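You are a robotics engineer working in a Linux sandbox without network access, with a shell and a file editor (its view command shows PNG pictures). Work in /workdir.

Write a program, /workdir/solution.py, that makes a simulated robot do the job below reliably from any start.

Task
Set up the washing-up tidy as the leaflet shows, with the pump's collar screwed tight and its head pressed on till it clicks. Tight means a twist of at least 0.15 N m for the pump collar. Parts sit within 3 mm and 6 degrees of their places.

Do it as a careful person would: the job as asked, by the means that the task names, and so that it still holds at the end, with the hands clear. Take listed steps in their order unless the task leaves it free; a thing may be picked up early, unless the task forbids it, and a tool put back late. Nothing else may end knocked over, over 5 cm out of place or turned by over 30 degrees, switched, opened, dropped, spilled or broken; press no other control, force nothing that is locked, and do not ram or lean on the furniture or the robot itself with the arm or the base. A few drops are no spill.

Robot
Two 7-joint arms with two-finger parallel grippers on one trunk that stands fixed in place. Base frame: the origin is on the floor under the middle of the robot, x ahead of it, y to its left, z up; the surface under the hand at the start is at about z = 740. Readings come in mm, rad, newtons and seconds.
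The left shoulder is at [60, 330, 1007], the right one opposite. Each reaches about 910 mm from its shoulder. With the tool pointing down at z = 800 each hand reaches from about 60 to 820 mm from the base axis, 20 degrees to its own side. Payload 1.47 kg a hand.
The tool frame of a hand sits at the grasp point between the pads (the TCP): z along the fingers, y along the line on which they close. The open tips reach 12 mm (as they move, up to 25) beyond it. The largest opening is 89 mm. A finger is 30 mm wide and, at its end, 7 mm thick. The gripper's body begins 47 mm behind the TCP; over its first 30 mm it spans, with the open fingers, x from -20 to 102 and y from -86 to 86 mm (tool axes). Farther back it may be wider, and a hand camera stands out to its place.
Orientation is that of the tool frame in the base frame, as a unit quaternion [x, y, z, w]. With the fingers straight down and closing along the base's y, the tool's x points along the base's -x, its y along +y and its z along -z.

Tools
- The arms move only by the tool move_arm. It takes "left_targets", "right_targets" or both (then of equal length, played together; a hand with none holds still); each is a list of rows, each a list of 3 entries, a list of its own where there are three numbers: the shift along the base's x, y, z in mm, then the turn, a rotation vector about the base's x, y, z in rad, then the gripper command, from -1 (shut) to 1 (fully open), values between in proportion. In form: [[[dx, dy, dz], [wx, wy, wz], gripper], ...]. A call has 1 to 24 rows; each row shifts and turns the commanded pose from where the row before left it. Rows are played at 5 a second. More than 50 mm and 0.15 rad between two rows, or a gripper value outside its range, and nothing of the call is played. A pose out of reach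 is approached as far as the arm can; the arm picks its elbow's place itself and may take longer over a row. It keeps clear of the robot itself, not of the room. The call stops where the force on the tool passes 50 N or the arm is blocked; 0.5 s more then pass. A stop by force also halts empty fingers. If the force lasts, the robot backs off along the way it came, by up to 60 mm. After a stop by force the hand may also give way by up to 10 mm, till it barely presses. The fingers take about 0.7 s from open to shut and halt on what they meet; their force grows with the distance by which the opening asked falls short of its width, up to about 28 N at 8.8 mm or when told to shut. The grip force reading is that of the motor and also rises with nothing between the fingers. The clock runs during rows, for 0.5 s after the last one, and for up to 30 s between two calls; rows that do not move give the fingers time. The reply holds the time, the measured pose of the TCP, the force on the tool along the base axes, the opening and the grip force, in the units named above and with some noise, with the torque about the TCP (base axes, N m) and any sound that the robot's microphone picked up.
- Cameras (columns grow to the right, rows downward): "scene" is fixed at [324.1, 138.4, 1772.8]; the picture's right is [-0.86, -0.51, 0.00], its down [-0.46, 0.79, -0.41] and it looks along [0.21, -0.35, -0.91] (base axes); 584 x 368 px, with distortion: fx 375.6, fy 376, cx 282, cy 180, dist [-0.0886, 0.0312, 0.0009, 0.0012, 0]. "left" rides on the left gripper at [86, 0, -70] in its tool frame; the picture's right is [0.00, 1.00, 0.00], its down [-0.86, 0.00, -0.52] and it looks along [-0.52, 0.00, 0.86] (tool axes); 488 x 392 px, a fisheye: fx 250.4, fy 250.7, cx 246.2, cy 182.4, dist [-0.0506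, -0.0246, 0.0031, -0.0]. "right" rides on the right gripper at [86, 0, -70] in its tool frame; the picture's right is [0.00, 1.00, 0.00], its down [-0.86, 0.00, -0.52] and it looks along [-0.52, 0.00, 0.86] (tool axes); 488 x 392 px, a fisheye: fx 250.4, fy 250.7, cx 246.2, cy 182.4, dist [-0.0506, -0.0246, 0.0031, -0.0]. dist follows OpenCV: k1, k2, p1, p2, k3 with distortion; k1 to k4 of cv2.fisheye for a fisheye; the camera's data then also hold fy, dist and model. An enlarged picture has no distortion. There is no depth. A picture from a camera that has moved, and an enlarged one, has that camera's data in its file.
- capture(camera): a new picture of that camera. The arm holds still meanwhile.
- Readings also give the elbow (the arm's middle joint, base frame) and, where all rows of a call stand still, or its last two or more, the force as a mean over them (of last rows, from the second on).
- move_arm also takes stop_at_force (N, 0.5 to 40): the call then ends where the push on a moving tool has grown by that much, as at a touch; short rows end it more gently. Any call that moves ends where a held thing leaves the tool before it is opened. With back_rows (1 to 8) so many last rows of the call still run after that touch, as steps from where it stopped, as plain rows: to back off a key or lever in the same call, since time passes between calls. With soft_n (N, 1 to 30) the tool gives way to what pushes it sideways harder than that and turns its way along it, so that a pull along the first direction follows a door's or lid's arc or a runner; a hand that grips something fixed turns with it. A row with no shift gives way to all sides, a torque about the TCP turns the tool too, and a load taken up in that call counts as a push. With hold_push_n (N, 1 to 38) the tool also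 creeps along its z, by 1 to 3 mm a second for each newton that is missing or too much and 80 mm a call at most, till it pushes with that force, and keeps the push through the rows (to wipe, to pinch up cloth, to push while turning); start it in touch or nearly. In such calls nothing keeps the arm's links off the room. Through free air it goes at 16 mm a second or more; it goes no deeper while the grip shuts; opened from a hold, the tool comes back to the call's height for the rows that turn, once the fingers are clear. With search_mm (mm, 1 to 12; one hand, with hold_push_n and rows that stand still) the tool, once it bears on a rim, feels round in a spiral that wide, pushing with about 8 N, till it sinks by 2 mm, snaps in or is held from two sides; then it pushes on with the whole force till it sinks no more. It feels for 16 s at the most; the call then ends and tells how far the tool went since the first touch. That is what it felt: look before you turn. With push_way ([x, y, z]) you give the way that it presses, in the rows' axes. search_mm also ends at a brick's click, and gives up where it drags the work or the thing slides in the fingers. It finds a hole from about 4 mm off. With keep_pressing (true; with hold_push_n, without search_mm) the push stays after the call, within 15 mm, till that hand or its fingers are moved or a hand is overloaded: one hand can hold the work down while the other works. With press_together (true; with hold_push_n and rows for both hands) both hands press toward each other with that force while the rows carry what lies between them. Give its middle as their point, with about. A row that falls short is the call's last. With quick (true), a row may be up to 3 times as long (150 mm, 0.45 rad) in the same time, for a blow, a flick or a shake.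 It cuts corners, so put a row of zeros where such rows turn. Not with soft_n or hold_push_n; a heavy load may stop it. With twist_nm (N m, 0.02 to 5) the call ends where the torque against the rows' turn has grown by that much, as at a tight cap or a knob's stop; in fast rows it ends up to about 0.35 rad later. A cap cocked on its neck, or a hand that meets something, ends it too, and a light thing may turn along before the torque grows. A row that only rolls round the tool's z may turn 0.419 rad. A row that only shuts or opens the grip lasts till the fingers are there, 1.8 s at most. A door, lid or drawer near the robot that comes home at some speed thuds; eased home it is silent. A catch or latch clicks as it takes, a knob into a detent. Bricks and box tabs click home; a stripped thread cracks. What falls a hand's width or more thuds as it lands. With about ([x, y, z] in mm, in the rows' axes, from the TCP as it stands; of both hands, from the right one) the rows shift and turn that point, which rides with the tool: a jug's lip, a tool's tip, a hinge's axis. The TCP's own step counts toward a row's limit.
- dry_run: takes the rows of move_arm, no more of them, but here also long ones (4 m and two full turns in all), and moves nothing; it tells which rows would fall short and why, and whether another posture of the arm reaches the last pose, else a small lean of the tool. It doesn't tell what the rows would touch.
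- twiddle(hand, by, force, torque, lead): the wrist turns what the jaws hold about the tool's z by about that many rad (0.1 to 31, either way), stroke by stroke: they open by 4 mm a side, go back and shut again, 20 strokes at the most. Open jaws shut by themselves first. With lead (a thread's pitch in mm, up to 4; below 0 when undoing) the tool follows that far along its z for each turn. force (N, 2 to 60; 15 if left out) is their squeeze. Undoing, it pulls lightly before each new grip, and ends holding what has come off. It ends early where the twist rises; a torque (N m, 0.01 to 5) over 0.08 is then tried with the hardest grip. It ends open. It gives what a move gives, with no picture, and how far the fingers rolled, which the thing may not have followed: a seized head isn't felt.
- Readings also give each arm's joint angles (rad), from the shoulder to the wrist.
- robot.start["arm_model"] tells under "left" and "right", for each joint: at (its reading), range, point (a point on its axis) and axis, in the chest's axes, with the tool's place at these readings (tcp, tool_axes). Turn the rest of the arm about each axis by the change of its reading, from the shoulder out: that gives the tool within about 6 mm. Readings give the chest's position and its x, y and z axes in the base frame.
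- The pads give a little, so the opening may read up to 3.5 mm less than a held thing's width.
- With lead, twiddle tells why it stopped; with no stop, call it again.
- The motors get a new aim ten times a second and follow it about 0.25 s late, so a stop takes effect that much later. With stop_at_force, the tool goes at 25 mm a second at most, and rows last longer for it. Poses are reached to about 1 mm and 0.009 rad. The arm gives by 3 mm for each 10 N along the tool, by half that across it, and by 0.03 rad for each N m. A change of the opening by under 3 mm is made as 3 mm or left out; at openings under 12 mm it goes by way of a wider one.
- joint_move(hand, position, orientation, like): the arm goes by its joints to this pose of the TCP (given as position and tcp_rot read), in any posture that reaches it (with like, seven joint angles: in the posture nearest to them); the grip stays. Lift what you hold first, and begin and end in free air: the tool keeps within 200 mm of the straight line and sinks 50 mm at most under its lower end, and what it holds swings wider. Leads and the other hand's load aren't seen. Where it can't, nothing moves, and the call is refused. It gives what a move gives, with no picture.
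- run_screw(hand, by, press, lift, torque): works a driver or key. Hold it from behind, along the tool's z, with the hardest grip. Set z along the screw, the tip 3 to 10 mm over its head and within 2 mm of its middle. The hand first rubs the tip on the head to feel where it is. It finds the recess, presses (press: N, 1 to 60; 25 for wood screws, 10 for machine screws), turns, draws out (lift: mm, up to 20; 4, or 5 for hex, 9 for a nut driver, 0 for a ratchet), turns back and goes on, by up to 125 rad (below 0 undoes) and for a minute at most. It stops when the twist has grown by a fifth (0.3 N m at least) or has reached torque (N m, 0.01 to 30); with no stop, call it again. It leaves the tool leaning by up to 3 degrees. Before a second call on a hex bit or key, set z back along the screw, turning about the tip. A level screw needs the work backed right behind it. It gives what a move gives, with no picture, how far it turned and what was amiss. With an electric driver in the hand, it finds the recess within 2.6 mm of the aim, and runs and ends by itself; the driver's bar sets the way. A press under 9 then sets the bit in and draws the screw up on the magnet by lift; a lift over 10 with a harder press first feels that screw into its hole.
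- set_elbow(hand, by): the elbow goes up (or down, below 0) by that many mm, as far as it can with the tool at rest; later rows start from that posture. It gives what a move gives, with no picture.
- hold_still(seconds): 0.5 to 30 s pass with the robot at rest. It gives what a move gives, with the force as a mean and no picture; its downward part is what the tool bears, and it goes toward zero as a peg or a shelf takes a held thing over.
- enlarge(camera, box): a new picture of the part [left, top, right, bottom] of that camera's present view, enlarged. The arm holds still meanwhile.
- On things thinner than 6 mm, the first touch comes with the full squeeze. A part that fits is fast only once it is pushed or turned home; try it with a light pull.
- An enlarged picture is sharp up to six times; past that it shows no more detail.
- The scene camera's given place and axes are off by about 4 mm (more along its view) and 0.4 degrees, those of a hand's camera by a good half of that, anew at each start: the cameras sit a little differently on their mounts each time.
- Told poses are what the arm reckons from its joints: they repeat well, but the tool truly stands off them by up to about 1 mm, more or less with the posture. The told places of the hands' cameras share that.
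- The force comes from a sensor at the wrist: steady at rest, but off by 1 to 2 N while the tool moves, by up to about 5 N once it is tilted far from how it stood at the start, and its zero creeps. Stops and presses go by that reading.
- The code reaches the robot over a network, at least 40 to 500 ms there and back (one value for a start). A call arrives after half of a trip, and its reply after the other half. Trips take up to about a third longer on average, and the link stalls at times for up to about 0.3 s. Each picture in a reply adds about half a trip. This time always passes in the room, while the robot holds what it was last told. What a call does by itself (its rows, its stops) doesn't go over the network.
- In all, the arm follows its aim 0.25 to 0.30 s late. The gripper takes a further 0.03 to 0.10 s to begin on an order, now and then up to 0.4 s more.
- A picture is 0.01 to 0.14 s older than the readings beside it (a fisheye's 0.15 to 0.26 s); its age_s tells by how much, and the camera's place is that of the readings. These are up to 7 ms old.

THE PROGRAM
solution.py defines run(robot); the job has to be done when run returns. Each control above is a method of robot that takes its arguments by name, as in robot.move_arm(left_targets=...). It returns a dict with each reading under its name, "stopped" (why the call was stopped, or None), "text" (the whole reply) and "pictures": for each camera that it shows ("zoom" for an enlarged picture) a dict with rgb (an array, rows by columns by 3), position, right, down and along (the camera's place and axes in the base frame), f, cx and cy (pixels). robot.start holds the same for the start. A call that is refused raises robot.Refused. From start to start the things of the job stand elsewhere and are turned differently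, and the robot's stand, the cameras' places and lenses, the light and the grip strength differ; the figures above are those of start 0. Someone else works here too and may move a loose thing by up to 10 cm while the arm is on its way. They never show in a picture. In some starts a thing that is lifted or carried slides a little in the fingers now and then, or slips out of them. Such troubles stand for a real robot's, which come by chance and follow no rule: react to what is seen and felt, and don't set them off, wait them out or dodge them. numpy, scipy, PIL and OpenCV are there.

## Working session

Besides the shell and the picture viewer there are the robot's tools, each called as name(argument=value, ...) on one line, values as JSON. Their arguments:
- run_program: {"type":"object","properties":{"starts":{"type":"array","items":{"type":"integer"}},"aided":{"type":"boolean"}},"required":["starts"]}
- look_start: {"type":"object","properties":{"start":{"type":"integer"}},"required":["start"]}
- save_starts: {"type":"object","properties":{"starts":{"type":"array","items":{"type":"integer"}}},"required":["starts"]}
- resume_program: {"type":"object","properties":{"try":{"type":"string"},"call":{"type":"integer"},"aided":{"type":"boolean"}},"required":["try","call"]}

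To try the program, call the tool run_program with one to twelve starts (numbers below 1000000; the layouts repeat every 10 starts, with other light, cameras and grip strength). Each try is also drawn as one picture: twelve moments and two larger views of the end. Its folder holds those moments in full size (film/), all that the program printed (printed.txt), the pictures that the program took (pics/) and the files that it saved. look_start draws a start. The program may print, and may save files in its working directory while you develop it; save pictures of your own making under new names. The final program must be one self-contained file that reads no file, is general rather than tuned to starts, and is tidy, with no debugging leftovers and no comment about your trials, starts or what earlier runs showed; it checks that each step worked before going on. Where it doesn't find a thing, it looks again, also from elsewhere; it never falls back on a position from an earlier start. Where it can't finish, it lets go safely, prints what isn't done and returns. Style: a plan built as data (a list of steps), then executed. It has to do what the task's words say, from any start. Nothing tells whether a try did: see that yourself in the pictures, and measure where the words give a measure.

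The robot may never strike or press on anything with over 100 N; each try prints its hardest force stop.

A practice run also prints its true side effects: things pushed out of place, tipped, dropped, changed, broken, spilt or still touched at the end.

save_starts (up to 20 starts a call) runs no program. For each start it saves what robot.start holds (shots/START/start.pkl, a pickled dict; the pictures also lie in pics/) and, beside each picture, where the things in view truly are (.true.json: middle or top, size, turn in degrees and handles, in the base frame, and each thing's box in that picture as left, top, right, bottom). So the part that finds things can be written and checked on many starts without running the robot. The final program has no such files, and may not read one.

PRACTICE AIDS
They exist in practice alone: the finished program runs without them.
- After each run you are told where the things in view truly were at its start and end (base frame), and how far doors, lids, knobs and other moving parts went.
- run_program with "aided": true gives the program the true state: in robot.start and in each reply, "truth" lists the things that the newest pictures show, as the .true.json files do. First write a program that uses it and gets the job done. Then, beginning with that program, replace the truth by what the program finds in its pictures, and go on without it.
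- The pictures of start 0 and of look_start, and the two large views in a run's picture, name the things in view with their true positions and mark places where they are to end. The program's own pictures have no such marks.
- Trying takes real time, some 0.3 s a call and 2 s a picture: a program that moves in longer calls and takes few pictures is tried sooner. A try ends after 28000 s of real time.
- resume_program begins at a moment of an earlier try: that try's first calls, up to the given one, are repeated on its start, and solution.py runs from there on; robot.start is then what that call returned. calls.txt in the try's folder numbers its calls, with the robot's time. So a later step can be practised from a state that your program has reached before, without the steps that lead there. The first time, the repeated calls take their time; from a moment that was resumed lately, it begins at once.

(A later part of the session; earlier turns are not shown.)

run_program(starts=[130,131,132,133,134,135,136,137,138,139], aided=false)

```text
start 130: the program ran to its end; ended at 850 s after 425 calls; force stops 0; side effects: none; picture: runs/054_start130/film.png
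truly, at the start (base frame, mm): sponge cradle middle [460.0, -304.0, 771.0], turned 124.0 degrees; brush dish middle [616.0, -305.0, 763.0], turned -90.0 degrees; palm brush middle [766.0, -261.0, 773.0], turned -93.0 degrees; square flask middle [546.0, 151.0, 810.0], turned -166.0 degrees; pump barrel middle [651.0, 95.0, 823.0], turned -90.0 degrees; cloth rail middle [704.0, -100.0, 823.0], turned -90.0 degrees; pump collar middle [803.0, -93.0, 749.0], turned -58.0 degrees; pump head middle [748.0, 75.0, 751.0], turned -24.0 degrees; tidy tray middle [561.0, -90.0, 762.0], turned -90.0 degrees; tidy parts board middle [586.0, -90.0, 767.0], turned -90.0 degrees
truly, at the end (base frame, mm): sponge cradle middle [549.0, -90.0, 780.0], turned 90.0 degrees; brush dish middle [549.0, -172.0, 772.0], turned -9.0 degrees; palm brush middle [549.0, -172.0, 800.0], turned 6.0 degrees; square flask middle [561.0, -8.0, 819.0], turned 1.0 degrees; pump barrel middle [560.0, -8.0, 843.0], turned 32.0 degrees; cloth rail middle [598.0, -125.0, 828.0], turned 90.0 degrees; pump collar middle [561.0, -8.0, 876.0], turned -14.0 degrees; pump head middle [561.0, -25.0, 914.0], turned -90.0 degrees
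The washing-up tidy is set up.

start 131: the program ran to its end; ended at 916 s after 502 calls; force stops 0; side effects: none; picture: runs/054_start131/film.png
truly, at the start (base frame, mm): sponge cradle middle [492.0, -235.0, 771.0], turned 97.0 degrees; brush dish middle [616.0, -205.0, 763.0], turned -90.0 degrees; palm brush middle [698.0, -176.0, 786.0], turned -84.0 degrees; square flask middle [585.0, 205.0, 810.0], turned -5.0 degrees; pump barrel middle [651.0, 195.0, 823.0], turned -90.0 degrees; cloth rail middle [704.0, 0.0, 823.0], turned -90.0 degrees; pump collar middle [742.0, 175.0, 749.0], turned 40.0 degrees; pump head middle [672.0, 29.0, 761.0], turned 88.0 degrees; red tape gun middle [390.0, 744.0, 769.0], turned 10.0 degrees; tidy tray middle [561.0, 10.0, 762.0], turned -90.0 degrees
truly, at the end (base frame, mm): sponge cradle middle [549.0, 11.0, 780.0], turned 90.0 degrees; brush dish middle [548.0, -72.0, 772.0], turned -134.0 degrees; palm brush middle [547.0, -73.0, 800.0], turned 170.0 degrees; square flask middle [561.0, 92.0, 819.0], turned 91.0 degrees; pump barrel middle [562.0, 92.0, 843.0], turned -107.0 degrees; cloth rail middle [598.0, -25.0, 828.0], turned -90.0 degrees; pump collar middle [561.0, 92.0, 876.0], turned -100.0 degrees; pump head middle [562.0, 74.0, 914.0], turned -90.0 degrees
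stand the brush in its dish: the palm brush is not seen where it should be
stand the cloth rail in its holes: the cloth rail does not get to its place
The washing-up tidy is set up.

start 132: the program ran to its end; ended at 889 s after 445 calls; force stops 0; side effects: none; picture: runs/054_start132/film.png
truly, at the start (base frame, mm): sponge cradle middle [466.0, -341.0, 771.0], turned -111.0 degrees; brush dish middle [601.0, -260.0, 763.0], turned 168.0 degrees; palm brush middle [768.0, -261.0, 779.0], turned -13.0 degrees; square flask middle [561.0, 264.0, 766.0], turned -159.0 degrees; pump barrel middle [651.0, 95.0, 823.0], turned -90.0 degrees; cloth rail middle [704.0, -100.0, 823.0], turned -90.0 degrees; pump collar middle [688.0, -201.0, 759.0], turned 108.0 degrees; pump head middle [666.0, -62.0, 761.0], turned -90.0 degrees; tidy tray middle [561.0, -90.0, 762.0], turned -90.0 degrees; tidy parts board middle [586.0, -90.0, 767.0], turned -90.0 degrees; tidy leaflet middle [877.0, -368.0, 873.0], turned -89.0 degrees
truly, at the end (base frame, mm): sponge cradle middle [548.0, -90.0, 780.0], turned 90.0 degrees; brush dish middle [549.0, -172.0, 772.0], turned 5.0 degrees; palm brush middle [549.0, -172.0, 800.0], turned 113.0 degrees; square flask middle [561.0, -7.0, 819.0], turned 1.0 degrees; pump barrel middle [561.0, -7.0, 843.0], turned 145.0 degrees; cloth rail middle [598.0, -125.0, 828.0], turned 90.0 degrees; pump collar middle [561.0, -7.0, 876.0], turned 157.0 degrees; pump head middle [561.0, -24.0, 914.0], turned -90.0 degrees
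The washing-up tidy is set up.

start 133: the program ran to its end; ended at 929 s after 438 calls; force stops 0; side effects: none; picture: runs/054_start133/film.png
truly, at the start (base frame, mm): sponge cradle middle [427.0, -84.0, 766.0], turned -132.0 degrees; brush dish middle [643.0, -241.0, 763.0], turned 75.0 degrees; palm brush middle [716.0, -176.0, 786.0], turned -117.0 degrees; square flask middle [541.0, 160.0, 810.0], turned -84.0 degrees; pump barrel middle [651.0, 145.0, 823.0], turned -90.0 degrees; cloth rail middle [704.0, -50.0, 823.0], turned -90.0 degrees; pump collar middle [709.0, 119.0, 759.0], turned 129.0 degrees; pump head middle [793.0, 23.0, 751.0], turned -173.0 degrees; tidy tray middle [561.0, -40.0, 762.0], turned -90.0 degrees; tidy parts board middle [586.0, -40.0, 767.0], turned -90.0 degrees
truly, at the end (base frame, mm): sponge cradle middle [549.0, -40.0, 780.0], turned 90.0 degrees; brush dish middle [549.0, -122.0, 772.0], turned 39.0 degrees; palm brush middle [548.0, -124.0, 800.0], turned -130.0 degrees; square flask middle [561.0, 42.0, 819.0], turned 91.0 degrees; pump barrel middle [561.0, 42.0, 843.0], turned 41.0 degrees; cloth rail middle [598.0, -75.0, 828.0], turned 90.0 degrees; pump collar middle [561.0, 42.0, 876.0], turned 125.0 degrees; pump head middle [561.0, 24.0, 914.0], turned -91.0 degrees
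The washing-up tidy is set up.

start 134: the program ran to its end; ended at 847 s after 473 calls; force stops 0; side effects: none; picture: runs/054_start134/film.png
truly, at the start (base frame, mm): sponge cradle middle [538.0, -250.0, 771.0], turned -18.0 degrees; brush dish middle [773.0, 35.0, 753.0], turned 82.0 degrees; palm brush middle [645.0, -180.0, 786.0], turned -32.0 degrees; square flask middle [575.0, 270.0, 810.0], turned -65.0 degrees; pump barrel middle [651.0, 195.0, 823.0], turned -90.0 degrees; cloth rail middle [704.0, 0.0, 823.0], turned -90.0 degrees; pump collar middle [736.0, 138.0, 754.0], turned -104.0 degrees; pump head middle [657.0, 104.0, 761.0], turned -4.0 degrees; tidy tray middle [561.0, 10.0, 762.0], turned -90.0 degrees; tidy parts board middle [586.0, 10.0, 767.0], turned -90.0 degrees
truly, at the end (base frame, mm): sponge cradle middle [547.0, 11.0, 780.0], turned 90.0 degrees; brush dish middle [547.0, -73.0, 772.0], turned 93.0 degrees; palm brush middle [548.0, -73.0, 800.0], turned -48.0 degrees; square flask middle [561.0, 92.0, 819.0], turned -179.0 degrees; pump barrel middle [560.0, 92.0, 843.0], turned 146.0 degrees; cloth rail middle [597.0, -25.0, 828.0], turned -90.0 degrees; pump collar middle [561.0, 92.0, 876.0], turned 161.0 degrees; pump head middle [560.0, 75.0, 914.0], turned -90.0 degrees
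set the brush dish into the round pocket: the brush dish is not where it was
The washing-up tidy is set up.

start 135: the program ran to its end; ended at 921 s after 488 calls; force stops 0; side effects: none; picture: runs/054_start135/film.png
truly, at the start (base frame, mm): sponge cradle middle [481.0, -45.0, 767.0], turned -85.0 degrees; brush dish middle [666.0, -305.0, 763.0], turned -90.0 degrees; palm brush middle [745.0, -281.0, 786.0], turned -127.0 degrees; square flask middle [638.0, 88.0, 810.0], turned 23.0 degrees; pump barrel middle [701.0, 95.0, 823.0], turned -90.0 degrees; cloth rail middle [754.0, -100.0, 823.0], turned -90.0 degrees; pump collar middle [711.0, -160.0, 759.0], turned -88.0 degrees; pump head middle [876.0, -21.0, 751.0], turned -7.0 degrees; tidy tray middle [611.0, -90.0, 762.0], turned -90.0 degrees; tidy parts board middle [636.0, -90.0, 767.0], turned -90.0 degrees
truly, at the end (base frame, mm): sponge cradle middle [598.0, -90.0, 780.0], turned -90.0 degrees; brush dish middle [599.0, -172.0, 772.0], turned -12.0 degrees; palm brush middle [598.0, -172.0, 800.0], turned 23.0 degrees; square flask middle [611.0, -9.0, 819.0], turned -180.0 degrees; pump barrel middle [611.0, -8.0, 843.0], turned -125.0 degrees; cloth rail middle [648.0, -125.0, 828.0], turned -90.0 degrees; pump collar middle [611.0, -9.0, 876.0], turned 153.0 degrees; pump head middle [611.0, -26.0, 913.0], turned -90.0 degrees
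stand the flask in the square pocket: the flask does not come free
stand the flask in the square pocket: the flask slipped out of the fingers
The washing-up tidy is set up.

start 136: the program ran to its end; ended at 848 s after 404 calls; force stops 0; side effects: none; picture: runs/054_start136/film.png
truly, at the start (base frame, mm): sponge cradle middle [479.0, -146.0, 771.0], turned -129.0 degrees; brush dish middle [616.0, -155.0, 763.0], turned -90.0 degrees; palm brush middle [689.0, -70.0, 786.0], turned -99.0 degrees; square flask middle [569.0, 290.0, 810.0], turned -84.0 degrees; pump barrel middle [651.0, 245.0, 823.0], turned -90.0 degrees; cloth rail middle [704.0, 50.0, 823.0], turned -90.0 degrees; pump collar middle [707.0, 265.0, 759.0], turned 93.0 degrees; pump head middle [789.0, 45.0, 751.0], turned 120.0 degrees; tidy tray middle [561.0, 60.0, 762.0], turned -90.0 degrees; tidy parts board middle [586.0, 60.0, 767.0], turned -90.0 degrees
truly, at the end (base frame, mm): sponge cradle middle [548.0, 60.0, 780.0], turned -90.0 degrees; brush dish middle [549.0, -21.0, 772.0], turned 112.0 degrees; palm brush middle [549.0, -21.0, 800.0], turned 34.0 degrees; square flask middle [561.0, 142.0, 819.0], turned 91.0 degrees; pump barrel middle [561.0, 142.0, 843.0], turned 4.0 degrees; cloth rail middle [598.0, 25.0, 828.0], turned -90.0 degrees; pump collar middle [561.0, 142.0, 876.0], turned 178.0 degrees; pump head middle [561.0, 125.0, 914.0], turned -90.0 degrees
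The washing-up tidy is set up.

start 137: the program ran to its end; ended at 851 s after 413 calls; force stops 0; side effects: none; picture: runs/054_start137/film.png
truly, at the start (base frame, mm): sponge cradle middle [424.0, -158.0, 766.0], turned -159.0 degrees; brush dish middle [616.0, -255.0, 763.0], turned -90.0 degrees; palm brush middle [680.0, -238.0, 786.0], turned -85.0 degrees; square flask middle [625.0, 313.0, 766.0], turned 121.0 degrees; pump barrel middle [651.0, 145.0, 823.0], turned -90.0 degrees; cloth rail middle [704.0, -50.0, 823.0], turned -90.0 degrees; pump collar middle [789.0, 20.0, 749.0], turned -152.0 degrees; pump head middle [715.0, 156.0, 761.0], turned -70.0 degrees; red tape gun middle [390.0, 694.0, 769.0], turned 10.0 degrees; tidy tray middle [561.0, -40.0, 762.0], turned -90.0 degrees
truly, at the end (base frame, mm): sponge cradle middle [549.0, -40.0, 780.0], turned 90.0 degrees; brush dish middle [548.0, -121.0, 772.0], turned -57.0 degrees; palm brush middle [549.0, -121.0, 800.0], turned 108.0 degrees; square flask middle [561.0, 42.0, 819.0], turned 91.0 degrees; pump barrel middle [561.0, 42.0, 843.0], turned 1.0 degrees; cloth rail middle [598.0, -75.0, 828.0], turned 90.0 degrees; pump collar middle [561.0, 42.0, 876.0], turned -99.0 degrees; pump head middle [560.0, 24.0, 914.0], turned -90.0 degrees
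The washing-up tidy is set up.

start 138: the program ran to its end; ended at 841 s after 455 calls; force stops 0; side effects: none; picture: runs/054_start138/film.png
truly, at the start (base frame, mm): sponge cradle middle [489.0, -425.0, 766.0], turned -47.0 degrees; brush dish middle [718.0, -357.0, 763.0], turned 129.0 degrees; palm brush middle [765.0, -246.0, 778.0], turned -94.0 degrees; square flask middle [576.0, 22.0, 810.0], turned -85.0 degrees; pump barrel middle [651.0, 45.0, 823.0], turned -90.0 degrees; cloth rail middle [704.0, -150.0, 823.0], turned -90.0 degrees; pump collar middle [746.0, 65.0, 749.0], turned -171.0 degrees; pump head middle [663.0, -200.0, 761.0], turned 109.0 degrees; red tape gun middle [390.0, 594.0, 769.0], turned 10.0 degrees; tidy tray middle [561.0, -140.0, 762.0], turned -90.0 degrees; tidy parts board middle [586.0, -140.0, 767.0], turned -90.0 degrees
truly, at the end (base frame, mm): sponge cradle middle [548.0, -139.0, 780.0], turned 90.0 degrees; brush dish middle [548.0, -222.0, 772.0], turned 159.0 degrees; palm brush middle [548.0, -222.0, 800.0], turned 15.0 degrees; square flask middle [561.0, -58.0, 819.0], turned 91.0 degrees; pump barrel middle [560.0, -58.0, 843.0], turned 28.0 degrees; cloth rail middle [598.0, -175.0, 828.0], turned 90.0 degrees; pump collar middle [561.0, -58.0, 876.0], turned -38.0 degrees; pump head middle [560.0, -75.0, 913.0], turned -90.0 degrees; tidy tray middle [561.0, -140.0, 762.0], turned -90.0 degrees; red tape gun middle [390.0, 594.0, 769.0], turned 10.0 degrees
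screw the collar on tight: the pump collar is not where it was
The washing-up tidy is set up.

start 139: the program ran to its end; ended at 760 s after 399 calls; force stops 0; side effects: none; picture: runs/054_start139/film.png
truly, at the start (base frame, mm): sponge cradle middle [444.0, 2.0, 770.0], turned -113.0 degrees; brush dish middle [616.0, -205.0, 763.0], turned -90.0 degrees; palm brush middle [671.0, -140.0, 786.0], turned -90.0 degrees; square flask middle [629.0, 370.0, 766.0], turned 75.0 degrees; pump barrel middle [651.0, 195.0, 823.0], turned -90.0 degrees; cloth rail middle [704.0, 0.0, 823.0], turned -90.0 degrees; pump collar middle [709.0, 212.0, 759.0], turned -3.0 degrees; pump head middle [666.0, 37.0, 761.0], turned -90.0 degrees; tidy tray middle [561.0, 10.0, 762.0], turned -90.0 degrees; tidy parts board middle [586.0, 10.0, 767.0], turned -90.0 degrees
truly, at the end (base frame, mm): sponge cradle middle [548.0, 10.0, 780.0], turned 90.0 degrees; brush dish middle [548.0, -71.0, 772.0], turned 8.0 degrees; palm brush middle [548.0, -71.0, 800.0], turned 41.0 degrees; square flask middle [561.0, 92.0, 819.0], turned 91.0 degrees; pump barrel middle [561.0, 92.0, 843.0], turned 16.0 degrees; cloth rail middle [598.0, -25.0, 828.0], turned -90.0 degrees; pump collar middle [561.0, 92.0, 876.0], turned -114.0 degrees; pump head middle [561.0, 75.0, 914.0], turned -90.0 degrees
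The washing-up tidy is set up.
```

```bash
cd /workdir && ls runs/054_start135 runs/054_start135/film && head -c 1500 runs/054_start135/calls.txt && echo && grep -n -i 'twiddle' runs/054_start13*/calls.txt | cut -c1-260
```

```text
runs/054_start135:
calls.txt
film
film.png
pics
printed.txt
solution.py

runs/054_start135/film:
00_0s.png
01_38s.png
02_62s.png
03_116s.png
04_157s.png
05_223s.png
06_277s.png
07_384s.png
08_476s.png
09_707s.png
10_826s.png
11_921s.png
1 2.5 s joint_move
2 4.6 s joint_move
3 5.8 s hold_still
4 6.0 s enlarge
5 7.7 s joint_move
6 10.1 s joint_move
7 11.3 s hold_still
8 11.5 s enlarge
9 18.1 s joint_move
10 21.0 s joint_move
11 22.2 s hold_still
12 22.4 s enlarge
13 24.4 s joint_move
14 26.2 s joint_move
15 27.4 s hold_still
16 27.6 s enlarge
17 30.1 s joint_move
18 33.5 s joint_move
19 34.7 s hold_still
20 34.9 s enlarge
21 38.1 s joint_move
22 42.0 s joint_move
23 43.2 s hold_still
24 43.4 s enlarge
25 45.7 s joint_move
26 48.7 s joint_move
27 49.9 s hold_still
28 50.1 s enlarge
29 52.1 s joint_move
30 54.5 s joint_move
31 55.7 s hold_still
32 55.9 s enlarge
33 59.3 s joint_move
34 61.6 s joint_move
35 62.8 s hold_still
36 63.1 s enlarge
37 64.9 s joint_move
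38 66.1 s hold_still
39 66.3 s enlarge
40 68.0 s joint_move
41 69.2 s hold_still
42 69.5 s enlarge
43 71.3 s joint_move
44 72.5 s hold_still
45 72.8 s enlarge
46 73.3 s enlarge
47 76.4 s joint_move
48 77.6 s hold_still
49 77.8 s enlarge
50 83.5 s joint_move
51 85.9 s joint_move
52 87.1 s hold_still
53 87.3 s enlarge
54 87.7 s enlarge
55 93.7 s joint_move
56 96.6 s joint_move
57 97.8 s hold_still
58 98.0 s enlarge
59 98.4 s enlarge
60 104.3 s joint_move
61 107.7 s joint_move
62 109.0 s hold_still
63 109.2 s enlarge
64 109.5 s enlarge
65 116.1 s joint_move
66 118.6 s joint_move
67 119.8 s hold_still
68 120.0 s enlarge
69 120.3 s enlarge
70 127.5 s joint_move
71 130.3 s joint_move
72 131.5 s hold_still
73 131.7 s enlarge
74 132.0 s enlarge
75 137.3 s enlarg
runs/054_start130/calls.txt:318:318 666.6 s twiddle
runs/054_start131/calls.txt:337:337 622.1 s twiddle
runs/054_start132/calls.txt:324:324 669.5 s twiddle
runs/054_start133/calls.txt:308:308 685.6 s twiddle
runs/054_start134/calls.txt:356:356 660.9 s twiddle
runs/054_start135/calls.txt:359:359 707.0 s twiddle
runs/054_start136/calls.txt:308:308 658.3 s twiddle
runs/054_start137/calls.txt:320:320 678.0 s twiddle
runs/054_start138/calls.txt:332:332 636.2 s twiddle
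runs/054_start139/calls.txt:316:316 620.9 s twiddle
```

View /workdir/runs/054_start135/film.png

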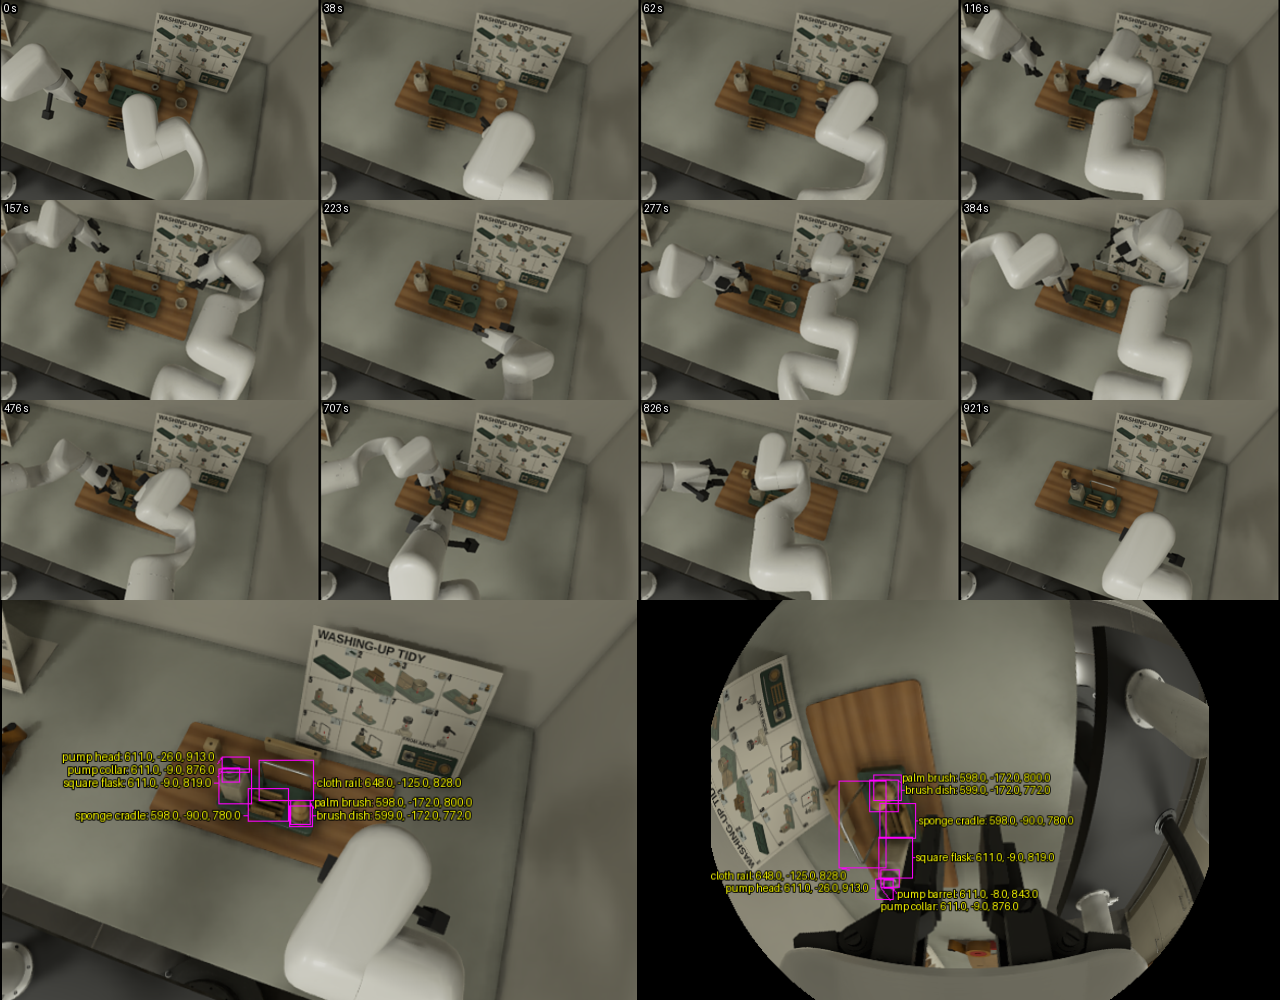

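```bash
cd /workdir && cat src/j_job.py
```

```text
# ---------------------------------------------------------------- handling the parts

TIGHT = 0.23        # the twist to which the collar is screwed, in N m
PITCH = 3.0         # of its thread


def come_near(rig, arm, at, grip):
    """Brings the hand, opened for a grip, to where it can slide in to the pose `at`."""
    rig.open_to(arm, gap_for(grip['width']))
    rig.travel(arm, withdrawn(at, grip['stand_off']), at)


def slide_in(rig, arm, at, grip):
    """Slides the open fingers in to the pose `at`, a little higher where they catch; tells whether they got there."""
    if not rig.slide(arm, withdrawn(at, grip['stand_off'] - 12), 5, stop_at_force=6):
        for goal in (at, shifted(at, 2.5 * Z)):
            if rig.slide(arm, goal, 4, stop_at_force=5):
                rig.slide(arm, shifted(arm.tool, 1.5 * Z))
            if length((arm.tool - at)[:3, 3]) < 4.5:
                return True
    return False


def close_on(rig, arm, thing, at, grip):
    """Slides the fingers round a thing, shuts them and checks that they hold it."""
    there = slide_in(rig, arm, at, grip)
    if there:
        rig.open_to(arm, 0)
    log('   gripped', arm.opening, 'of', grip['width'], 'off', np.round(twist_between(at, arm.tool, np.zeros(3))[:3], 1), 'force', arm.force)  # dev
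    if not there or abs(arm.opening - grip['width'] + 1) > 3.5:
        let_go(rig, arm, grip)
        thing.misses.append(grip)
        thing.lose()
        raise Setback(f'the fingers missed the {thing.name}')


def let_go(rig, arm, grip):
    rig.open_to(arm, gap_for(grip['width']))
    rig.slide(arm, withdrawn(arm.tool, grip['stand_off']), 5, stop_at_force=12)


def pick_up(rig, thing, move):
    """Takes a last look at a thing, lifts it and measures how it lies in the fingers; False if it is not as planned."""
    arm, grip, thing.pose = move.arm, move.grip, move.start
    come_near(rig, arm, move.start @ grip['tool'], grip)
    confirm(rig, thing, arm)
    change = twist_between(move.start, thing.pose, thing.mesh.middle)
    if length(change[:3]) > 5 or length(change[3:]) > 9 * DEG:
        log('   changed', np.round(change, 2))  # dev
        return False
    close_on(rig, arm, thing, thing.pose @ grip['tool'], grip)
    rise = rig.room(arm, thing).rise(thing, thing.pose)
    arm.held, arm.hold, arm.grip, arm.source = thing, inv(arm.tool) @ thing.pose, grip, arm.tool
    if rig.slide(arm, shifted(arm.tool, rise * Z), 5, stop_at_force=12):
        release_at(rig, arm, arm.source)
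        thing.lose()
        raise Setback(f'the {thing.name} does not come free')
    views = two_views(rig, landmarks(thing), corners(thing, 18), [thing], arm)
    if measure(rig, [guess_hold(rig, arm, views)], views):
        raise Setback(f'the {thing.name} is not seen in the fingers')
    return True


def lower(rig, arm, at, height):
    """Lowers the tool to `at`, gently from that height on, till its load bears; tells how far above `at` that was."""
    for above, step, force in ((height, 4, 6), (3, 3, 6), (-8, 1, 4)):
        if arm.tool[2, 3] > at[2, 3] + above and rig.slide(arm, shifted(at, above * Z), step, stop_at_force=force):
            break
    log('   bears at', np.round(twist_between(at, arm.tool, np.zeros(3)) * [1, 1, 1, 57.3, 57.3, 57.3], 1), 'force', arm.force)  # dev
    return arm.tool[2, 3] - at[2, 3]


def release_at(rig, arm, at):
    lower(rig, arm, at, 10)
    let_go(rig, arm, arm.grip)


def set_down(rig, arm, at):
    """Carries the load to where the tool has the pose `at`, and leaves it there."""
    rig.travel(arm, shifted(at, rig.room(arm).rise(arm.held, at @ arm.hold) * Z), at)
    arm.held.stopovers += 1
    release_at(rig, arm, at)


def line_up(rig, arm, seat):
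    """Holds the load just over its seat, lined up by sight; gives the tool's pose that seats it, or None if the load has swung."""
    for _ in range(4):
        views = seat_views(rig, seat, arm)
        unseen = measure(rig, [guess_hold(rig, arm, views), guess_upright(seat.base)], views)
        if seat.base in unseen:
            seat.base.lose()
        if unseen:
            raise Setback(f'the {unseen[0].name} is not seen where it should be')
        miss, at = seat.miss, seat.nearest @ inv(arm.hold)
        log('   miss', np.round(miss * [1, 1, 1, 57.3, 57.3, 57.3], 1))  # dev
        if length(miss[3:]) > 10 * DEG:
            rig.slide(arm, shifted(arm.tool, 25 * Z), 5, stop_at_force=12)
            return None
        rig.slide(arm, shifted(at, (seat.depth + HOVER) * Z), 5, stop_at_force=6)
        if length(miss[:2]) < 3 and length(miss[3:]) < 3 * DEG:
            return at
    raise Setback(f'the {seat.part.name} does not stay in line')


def push_down(rig, arm, depth, most):
    """Presses straight down in small steps till a click, that depth or that many newtons; then eases off."""
    touch, unloaded, clicks = arm.tool, arm.force, rig.clicks
    for _ in range(14):
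        sunk = touch[2, 3] - arm.tool[2, 3]
        if rig.clicks > clicks or sunk > depth or arm.force[2] - unloaded[2] > most:
            break
        rig.slide(arm, shifted(touch, -(sunk + 3) * Z), 1.5)
        log('   push', np.round((arm.tool - touch)[:3, 3], 1), arm.force - unloaded, rig.clicks)  # dev
    for _ in range(4):
        if arm.force[2] - unloaded[2] > 3:
            rig.slide(arm, shifted(arm.tool, (arm.force - unloaded) * (0.25, 0.25, 0.55)), 3)
            log('   ease', np.round((arm.tool - touch)[:3, 3], 1), arm.force - unloaded)  # dev


def sink_in(rig, arm, seat, at, asides):
    """Lowers the load into its seat and tells whether it went in.

    Where it catches on the rim, it is lowered again from where the hand has given way to, then from the spots aside.
    """
    for aside in [np.zeros(3), *asides]:
        for _ in range(3):
            short = lower(rig, arm, shifted(at, aside), seat.depth + 2.5)
            if seat.push and short < seat.depth + 3:
                push_down(rig, arm, short + 2, seat.push)
            if arm.tool[2, 3] - at[2, 3] < seat.entered:
                return True
            aside = (arm.tool - at)[:3, 3] * (1, 1, 0)
        rig.slide(arm, shifted(at, aside + (seat.depth + 5) * Z), 5, stop_at_force=12)
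    return False


def put_in(rig, seat, move):
    """Carries the load to its seat and lowers it in, lining it up anew where it stands on the rim; False if it has swung."""
    arm, hover = move.arm, (seat.depth + HOVER) * Z
    at = move.end @ inv(arm.hold)
    rig.travel(arm, shifted(at, hover + 15 * Z), at)
    for asides in ([], fan(1.4 * X, Z, 6), fan(2.6 * Y, Z, 9)):
        rig.slide(arm, shifted(at, hover), 5, stop_at_force=6)
        at = line_up(rig, arm, seat)
        if at is None:
            return False
        at = meddle(at, seat, len(asides))  # dev
        if sink_in(rig, arm, seat, at, asides):
            let_go(rig, arm, move.grip)
            return True
    raise Setback(f'the {seat.part.name} does not go in')


def drag(rig, thing, move):
    """Presses the finger tips on a thing and draws it along."""
    arm, at = move.arm, move.start @ move.grip['tool']
    come_near(rig, arm, at, move.grip)
    confirm(rig, thing, arm)
    if thing.apart(thing.pose, move.start) < 2:
        rig.open_to(arm, 0)
        lower(rig, arm, at, 8)
        rig.slide(arm, shifted(arm.tool, (move.end - move.start)[:3, 3]), 3, hold_push_n=4, push_way=[0, 0, -1])
        rig.slide(arm, shifted(arm.tool, 25 * Z), 5, stop_at_force=12)
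        thing.pose = move.end
        thing.lose()


def next_move(rig, seat, direct):
    part = seat.part
    rooms = {arm: rig.room(arm, part, parked=True) for arm in rig.arms}
    move = plan_move(rooms, seat, rig.things.board, direct)
    if move.kind is None and not any(arm.held for arm in rig.arms):
        move = plan_drag(rooms, part)
    if move.kind is None:
        raise NoWay(f'there is no way to move the {part.name}')
    log('  move', part.name, describe(move))  # dev
    return move


def deliver(rig, seat, direct):
    """Takes the part that is held to its seat or to a stopover, and tells whether it sits after that."""
    for _ in range(3):
        move = next_move(rig, seat, direct)
        if move.kind == 'set down':
            set_down(rig, move.arm, move.end @ inv(move.arm.hold))
            return False
        if put_in(rig, seat, move):
            return inspect(rig, seat, move.arm)
    raise Setback(f'the {seat.part.name} keeps sliding in the fingers')


def advance(rig, seat, direct=True):
    """Makes one move with a part, and tells whether it sits after that."""
    need(rig, seat.part)
    move = next_move(rig, seat, direct)
    if move.kind == 'drag':
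        drag(rig, seat.part, move)
        return False
    return pick_up(rig, seat.part, move) and deliver(rig, seat, direct)


def make_way(rig, part):
    """Lays the rail down on the board, if it still stands in its holder and may keep the hands from the part; tells whether it did."""
    rail, holder = rig.things.rail, rig.seats.rail_holder
    need(rig, rail)
    if part is rail or any(arm.held for arm in rig.arms) or not holder.holds:
        return False
    advance(rig, rig.seats.rail, direct=False)
    return True


def fit_part(rig, seat):
    """Brings a part to its seat, if need be by way of the board, and sees that it sits."""
    need(rig, seat.frame, seat.base, seat.part)
    if length(seat.miss[:3]) < 15 and inspect(rig, seat):
        return
    if seat.part.riders:
        raise Setback(f'the {seat.part.name} is off its place, with other parts on it')
    seat.base.riders.discard(seat.part)
    for _ in range(6):
        try:
            if advance(rig, seat):
                return
        except NoWay:
            if not make_way(rig, seat.part):
                seat.part.lose()
                raise
    raise Setback(f'the {seat.part.name} does not get to its place')


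def come_over(rig, seat, grips):
    """Brings a hand straight over a seated part; gives the arm, the grip and the pose to slide down to."""
    part = seat.part
    options = [(cost, arm, grip, pose) for arm in rig.arms for grip, cost, pose in
               zip(grips, *rate_pose(levelled(part.pose, part.mesh.middle), part.sides, 25, arm, rig.room(arm, part, parked=True), grips))]
    cost, arm, grip, pose = min(options, key=itemgetter(0))
    if cost == np.inf:
        raise Setback(f'no hand gets over the {part.name}')
    come_near(rig, arm, pose @ grip['tool'], grip)
    if not inspect(rig, seat, arm):
        raise Setback(f'the {part.name} has come off')
    return arm, grip, part.turned_like(levelled(part.pose, carry(grip['tool'], 15 * Z)), pose) @ grip['tool']


def top_grips(thing):
    return thing.grips[(thing.grips['flaw'] == 0) & (thing.grips['tool'][:, 2, 2] < -0.999)]


def screw_on(rig, seat):
    """Puts the collar on the flask's neck and turns it till the twist rises."""
    if seat.part not in seat.base.riders or seat.part.pose is None or seat.base.pose is None:
        fit_part(rig, seat)
    arm, grip, at = come_over(rig, seat, top_grips(seat.part))
    close_on(rig, arm, seat.part, at, grip)
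    stopped = rig.call('twiddle', hand=arm.hand, by=22, force=20, torque=TIGHT, lead=PITCH)
    seat.part.pose = shifted(seat.part.pose, (arm.tool[2, 3] - at[2, 3]) * Z)
    let_go(rig, arm, grip)
    if not inspect(rig, seat, arm) or 'torque' not in (stopped or '') or seat.miss[2] < -3:
        raise Setback(f'the {seat.part.name} is not tight yet')
    seat.part.pose = seat.nearest


def press_on(rig, seat):
    """Puts the head on the pump's stem; unless it has clicked by then, the finger tips press it home."""
    clicks = rig.clicks
    fit_part(rig, seat)
    if rig.clicks == clicks or seat.miss[2] < -3:
        top = pose_of(seat.part.top + tip_length(0) * Z, UPSIDE_DOWN)
        arm, _, at = come_over(rig, seat, np.concatenate([seat.part.grip(spin @ top, 0) for spin in spins(ROUND)]))
        rig.open_to(arm, 0)
        lower(rig, arm, at, 6)
        push_down(rig, arm, seat.loose + 4, 36)
        rig.slide(arm, shifted(at, 25 * Z))
        if not inspect(rig, seat, arm) or seat.miss[2] < -3:
            raise Setback(f'the {seat.part.name} is not home yet')


def straighten(rig, seat):
    """Grips a seated part that is turned or leans, and sets it straight as it stands."""
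    arm, grip, at = come_over(rig, seat, top_grips(seat.part))
    if seat.askew.any():
        close_on(rig, arm, seat.part, at, grip)
        turn, foot = seat.askew, seat.part.pose[:3, 3]
        rig.slide(arm, twisted(arm.tool, turn, foot), 3)
        seat.part.pose = twisted(seat.part.pose, turn, foot)
        let_go(rig, arm, grip)
        inspect(rig, seat, arm)


def set_true(rig, seat):
    """Sees that a part sits, and sits straight."""
    need(rig, seat.frame, seat.base, seat.part)
    if not seat.holds:
        fit_part(rig, seat)
    for _ in range(4):
        if seat.askew.any():
            straighten(rig, seat)
    if seat.askew.any():
        raise Setback(f'the {seat.part.name} does not stay straight')


def look_all_over(rig, *seats):
    """Looks at the finished tidy, and sees to any part that no longer sits."""
    tray = rig.things.tray
    need(rig, tray, *(seat.part for seat in seats))
    points = np.vstack([landmarks(seat.part)[::6] for seat in seats])
    views = two_views(rig, points, np.vstack([corners(thing, 5) for thing in tray.stack]), tray.stack)
    unseen = measure(rig, [Guess(thing, thing.pose, LEVEL) for thing in [seat.part for seat in reversed(seats)] + [tray]], views)
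    for seat in seats:  # dev
        log('   final', seat.part.name, np.round(seat.miss * [1, 1, 1, 57.3, 57.3, 57.3], 1), seat.holds, seat.part in unseen)  # dev
    for seat in seats:
        if seat.part in unseen:
            inspect(rig, seat)
        set_true(rig, seat)


def draw_back(rig):
    for arm in rig.arms:
        rig.park(arm)


def clear_hands(rig):
    """Puts back what is held, or at least down, and draws the hands away from the bench."""
    for arm in sorted(rig.arms, key=lambda arm: arm.held is not None):
        thing = arm.held
        with suppress(Setback):
            if arm.tool[2, 3] < TALLEST + 40:
                rise = rig.room(arm).rise(thing, arm.tool @ arm.hold) if thing else 50
                rig.slide(arm, shifted(arm.tool, rise * Z), 5, stop_at_force=8)
            if thing:
                set_down(rig, arm, arm.source)
        with suppress(Setback):
            if arm.held:
                release_at(rig, arm, shifted(arm.tool, (TABLE - carry(arm.tool @ arm.hold, thing.feet)[:, 2].min()) * Z))
            rig.park(arm)
        if thing:
            thing.lose()


# ---------------------------------------------------------------- the plan

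TRIES = 8


@dataclass
class Step:
    title: str
    action: callable
    seats: tuple = ()


def make_plan(seats):
    return [Step('find the tray and the parts', survey),
            Step('set the sponge cradle into the middle pocket', fit_part, (seats.cradle,)),
            Step('set the brush dish into the round pocket', fit_part, (seats.dish,)),
            Step('stand the brush in its dish', fit_part, (seats.brush,)),
            Step('stand the flask in the square pocket', fit_part, (seats.flask,)),
            Step('hang the pump barrel in the flask', fit_part, (seats.barrel,)),
            Step('screw the collar on tight', screw_on, (seats.collar,)),
            Step('press the pump head on till it clicks', press_on, (seats.head,)),
            Step('point the spout at the cradle', set_true, (seats.head,)),
            Step('stand the cloth rail in its holes', fit_part, (seats.rail,)),
            Step('set the cloth rail upright', set_true, (seats.rail,)),
            Step('check that all still sits', look_all_over, (seats.cradle, seats.dish, seats.brush, seats.flask, seats.head, seats.rail)),
            Step('draw the hands back', draw_back)]


def perform(rig, step):
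    """Carries out a step, beginning it anew after a setback of any kind; tells whether it was done."""
    for _ in range(TRIES):
        try:
            step.action(rig, *step.seats)
            return True
        except Exception as setback:
            if not isinstance(setback, Setback): log('>>> CRASH', traceback.format_exc())  # dev
            print(f'{step.title}: {setback}')
            clear_hands(rig)
    return False


def run(robot):
    robot = Counted(robot)  # dev
    rig = Rig(robot)
    rig = maybe_resumed(rig)  # dev
    plan = make_plan(rig.seats)
    for done, step in enumerate(plan):
        if skip_step(rig, done, step): continue  # dev
        if not perform(rig, step):
            print('Not done:', '; '.join(step.title for step in plan[done:]))
            verdict(rig)  # dev
            return
    print('The washing-up tidy is set up.')
    verdict(rig)  # dev
```

```bash
cd /workdir && sed -n 185,275p runs/054_start135/calls.txt | awk '{printf "%s:%s:%s  ", $1,$2,$4} END {print ""}'; ls runs/054_start135/pics | grep png | tr '\n' ' '; echo; echo; sed -n 100,502p runs/054_start131/calls.txt | awk '{printf "%s:%s:%s ", $1,int($2),substr($4,1,2)} END {print ""}'
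```

```text
185:330.7:enlarge  186:331.1:enlarge  187:333.6:move_arm  188:339.2:joint_move  189:341.8:joint_move  190:343.0:hold_still  191:343.2:enlarge  192:343.6:enlarge  193:346.7:move_arm  194:350.8:move_arm  195:352.5:move_arm  196:355.1:move_arm  197:356.5:move_arm  198:357.8:move_arm  199:361.7:move_arm  200:365.4:move_arm  201:368.4:joint_move  202:370.7:joint_move  203:374.3:joint_move  204:375.5:hold_still  205:375.7:enlarge  206:378.0:joint_move  207:379.2:hold_still  208:379.4:enlarge  209:383.6:joint_move  210:384.8:hold_still  211:385.0:enlarge  212:385.4:enlarge  213:388.6:move_arm  214:390.4:joint_move  215:391.9:hold_still  216:392.2:enlarge  217:392.6:enlarge  218:395.4:move_arm  219:399.3:move_arm  220:401.2:move_arm  221:403.2:move_arm  222:405.7:joint_move  223:406.9:hold_still  224:407.1:enlarge  225:407.4:enlarge  226:411.3:joint_move  227:412.9:joint_move  228:415.9:joint_move  229:417.6:joint_move  230:418.8:hold_still  231:419.0:enlarge  232:423.3:joint_move  233:424.6:hold_still  234:424.8:enlarge  235:429.0:joint_move  236:430.2:hold_still  237:430.4:enlarge  238:430.7:enlarge  239:434.2:move_arm  240:437.5:joint_move  241:438.9:hold_still  242:439.1:enlarge  243:439.5:enlarge  244:442.8:move_arm  245:446.6:move_arm  246:448.5:move_arm  247:450.5:move_arm  248:451.9:hold_still  249:452.1:enlarge  250:452.5:enlarge  251:455.9:joint_move  252:457.9:joint_move  253:459.5:joint_move  254:461.2:joint_move  255:462.9:joint_move  256:464.5:joint_move  257:466.2:joint_move  258:467.4:joint_move  259:468.9:move_arm  260:470.7:joint_move  261:471.9:hold_still  262:472.1:enlarge  263:472.4:enlarge  264:476.4:move_arm  265:477.9:hold_still  266:478.1:enlarge  267:478.4:enlarge  268:482.0:move_arm  269:483.1:move_arm  270:484.8:move_arm  271:486.7:move_arm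  272:487.8:move_arm  273:491.4:move_arm  274:492.9:hold_still  275:493.1:enlarge  
000_left.png 000_right.png 000_scene.png 005_zoom.png 010_zoom.png 015_zoom.png 020_zoom.png 025_zoom.png 031_zoom.png 036_zoom.png 041_zoom.png 046_zoom.png 049_zoom.png 053_zoom.png 056_zoom.png 057_zoom.png 061_zoom.png 066_zoom.png 067_zoom.png 072_zoom.png 073_zoom.png 078_zoom.png 079_zoom.png 084_zoom.png 085_zoom.png 090_zoom.png 091_zoom.png 092_zoom.png 094_zoom.png 099_zoom.png 100_zoom.png 105_zoom.png 106_zoom.png 112_zoom.png 113_zoom.png 120_zoom.png 121_zoom.png 132_zoom.png 133_zoom.png 142_zoom.png 143_zoom.png 150_zoom.png 151_zoom.png 158_zoom.png 159_zoom.png 168_zoom.png 169_zoom.png 178_zoom.png 179_zoom.png 185_zoom.png 186_zoom.png 194_zoom.png 195_zoom.png 208_zoom.png 209_zoom.png 218_zoom.png 219_zoom.png 225_zoom.png 226_zoom.png 240_zoom.png 243_zoom.png 247_zoom.png 248_zoom.png 252_zoom.png 253_zoom.png 261_zoom.png 262_zoom.png 268_zoom.png 271_zoom.png 275_zoom.png 276_zoom.png 280_zoom.png 281_zoom.png 288_zoom.png 289_zoom.png 301_zoom.png 302_zoom.png 306_zoom.png 307_zoom.png 315_zoom.png 316_zoom.png 322_zoom.png 323_zoom.png 330_zoom.png 331_zoom.png 341_zoom.png 342_zoom.png 351_zoom.png 352_zoom.png 361_zoom.png 362_zoom.png 370_zoom.png 371_zoom.png 381_zoom.png 382_zoom.png 391_zoom.png 392_zoom.png 399_zoom.png 400_zoom.png 410_zoom.png 411_zoom.png 419_zoom.png 420_zoom.png 428_zoom.png 429_zoom.png 440_zoom.png 441_zoom.png 457_zoom.png 458_zoom.png 464_zoom.png 465_zoom.png 471_zoom.png 472_zoom.png 481_zoom.png 482_zoom.png 485_zoom.png 486_zoom.png 494_zoom.png 495_zoom.png 503_zoom.png 504_zoom.png 513_zoom.png 514_zoom.png 519_zoom.png 520_zoom.png 528_zoom.png 529_zoom.png 535_zoom.png 536_zoom.png 

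100:181:en 101:186:jo 102:187:jo 103:189:jo 104:190:jo 105:191:jo 106:193:mo 107:195:jo 108:196:ho 109:196:en 110:196:en 111:200:mo 112:201:mo 113:203:mo 114:205:mo 115:206:mo 116:209:mo 117:210:ho 118:210:en 119:211:en 120:215:mo 121:218:jo 122:219:jo 123:222:jo 124:223:ho 125:223:en 126:224:en 127:227:mo 128:228:mo 129:230:mo 130:232:mo 131:233:ho 132:233:en 133:233:en 134:237:jo 135:239:jo 136:240:jo 137:241:jo 138:243:mo 139:244:jo 140:246:ho 141:246:en 142:246:en 143:249:mo 144:250:mo 145:252:mo 146:254:mo 147:255:mo 148:257:mo 149:258:ho 150:258:en 151:259:en 152:263:mo 153:264:jo 154:266:jo 155:268:jo 156:269:ho 157:269:en 158:270:en 159:273:mo 160:277:mo 161:278:mo 162:280:mo 163:281:ho 164:282:en 165:282:en 166:286:jo 167:287:jo 168:288:jo 169:289:jo 170:290:jo 171:292:mo 172:294:jo 173:295:ho 174:295:en 175:295:en 176:299:jo 177:301:mo 178:302:jo 179:304:jo 180:305:mo 181:306:mo 182:310:mo 183:312:jo 184:315:jo 185:316:ho 186:316:en 187:319:jo 188:320:ho 189:320:en 190:325:jo 191:326:ho 192:326:en 193:326:en 194:330:mo 195:335:jo 196:339:jo 197:340:jo 198:341:ho 199:341:en 200:342:en 201:344:mo 202:348:mo 203:349:mo 204:351:mo 205:353:ho 206:353:en 207:353:en 208:357:jo 209:359:jo 210:361:jo 211:362:jo 212:363:jo 213:365:mo 214:367:jo 215:368:ho 216:368:en 217:369:en 218:371:mo 219:372:mo 220:375:mo 221:376:mo 222:378:mo 223:381:mo 224:383:jo 225:384:ho 226:384:en 227:385:en 228:388:mo 229:391:jo 230:394:jo 231:395:ho 232:395:en 233:396:en 234:399:mo 235:402:mo 236:404:mo 237:406:mo 238:407:ho 239:407:en 240:408:en 241:412:jo 242:413:jo 243:414:jo 244:416:jo 245:418:jo 246:419:jo 247:420:mo 248:422:jo 249:423:ho 250:423:en 251:424:en 252:427:mo 253:428:mo 254:430:mo 255:432:mo 256:433:mo 257:437:mo 258:438:ho 259:439:en 260:439:en 261:444:mo 262:445:jo 263:448:jo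 264:449:ho 265:449:en 266:449:en 267:452:mo 268:455:mo 269:456:mo 270:459:mo 271:460:jo 272:462:ho 273:462:en 274:462:en 275:466:jo 276:467:jo 277:468:jo 278:469:jo 279:470:jo 280:471:mo 281:474:jo 282:475:ho 283:475:en 284:475:en 285:478:mo 286:479:mo 287:485:mo 288:488:mo 289:489:mo 290:491:mo 291:493:mo 292:495:ho 293:495:en 294:495:en 295:499:mo 296:501:jo 297:502:jo 298:503:ho 299:503:en 300:504:en 301:507:mo 302:508:mo 303:510:mo 304:512:mo 305:513:ho 306:513:en 307:514:en 308:517:jo 309:519:jo 310:520:jo 311:521:jo 312:522:mo 313:524:ho 314:524:en 315:524:en 316:528:mo 317:529:mo 318:533:mo 319:534:mo 320:536:mo 321:538:jo 322:539:ho 323:539:en 324:539:en 325:542:mo 326:544:jo 327:546:jo 328:549:jo 329:550:jo 330:552:jo 331:553:ho 332:554:en 333:554:en 334:557:mo 335:559:mo 336:560:mo 337:622:tw 338:623:mo 339:625:mo 340:626:ho 341:627:en 342:627:en 343:635:mo 344:638:jo 345:640:jo 346:644:jo 347:645:jo 348:648:jo 349:649:ho 350:649:en 351:650:en 352:654:mo 353:656:mo 354:657:mo 355:659:mo 356:660:ho 357:660:en 358:661:en 359:667:jo 360:668:jo 361:669:jo 362:671:jo 363:672:jo 364:673:jo 365:675:jo 366:676:mo 367:678:mo 368:680:mo 369:681:mo 370:683:mo 371:686:mo 372:688:jo 373:689:jo 374:691:jo 375:693:ho 376:693:en 377:693:en 378:697:mo 379:699:mo 380:700:mo 381:702:mo 382:705:jo 383:706:ho 384:707:en 385:707:en 386:711:jo 387:712:jo 388:713:jo 389:714:jo 390:716:jo 391:717:mo 392:720:jo 393:721:ho 394:721:en 395:721:en 396:724:mo 397:725:mo 398:727:mo 399:728:mo 400:730:mo 401:731:mo 402:732:mo 403:734:mo 404:735:mo 405:736:mo 406:738:mo 407:740:ho 408:740:en 409:740:en 410:745:mo 411:747:jo 412:752:jo 413:754:jo 414:755:ho 415:755:en 416:755:en 417:760:mo 418:762:jo 419:764:jo 420:767:jo 421:769:ho 422:769:en 423:769:en 424:773:mo 425:776:jo 426:778:jo 427:780:jo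 428:782:jo 429:783:ho 430:783:en 431:783:en 432:788:mo 433:791:jo 434:793:jo 435:796:jo 436:797:ho 437:798:en 438:798:en 439:802:mo 440:805:jo 441:807:jo 442:808:jo 443:810:jo 444:811:ho 445:811:en 446:812:en 447:816:mo 448:818:jo 449:821:jo 450:824:jo 451:825:ho 452:826:en 453:826:en 454:830:mo 455:833:jo 456:837:mo 457:839:jo 458:842:mo 459:846:jo 460:848:jo 461:849:ho 462:849:en 463:849:en 464:854:mo 465:857:jo 466:859:jo 467:862:jo 468:863:ho 469:864:en 470:864:en 471:866:mo 472:868:mo 473:869:mo 474:872:mo 475:874:ho 476:874:en 477:874:en 478:877:jo 479:878:jo 480:879:jo 481:880:mo 482:882:jo 483:883:ho 484:884:en 485:884:en 486:888:mo 487:889:mo 488:891:mo 489:893:mo 490:894:mo 491:896:mo 492:897:ho 493:897:en 494:898:en 495:902:jo 496:904:jo 497:906:jo 498:907:ho 499:907:en 500:907:en 501:913:jo 502:916:jo 
```

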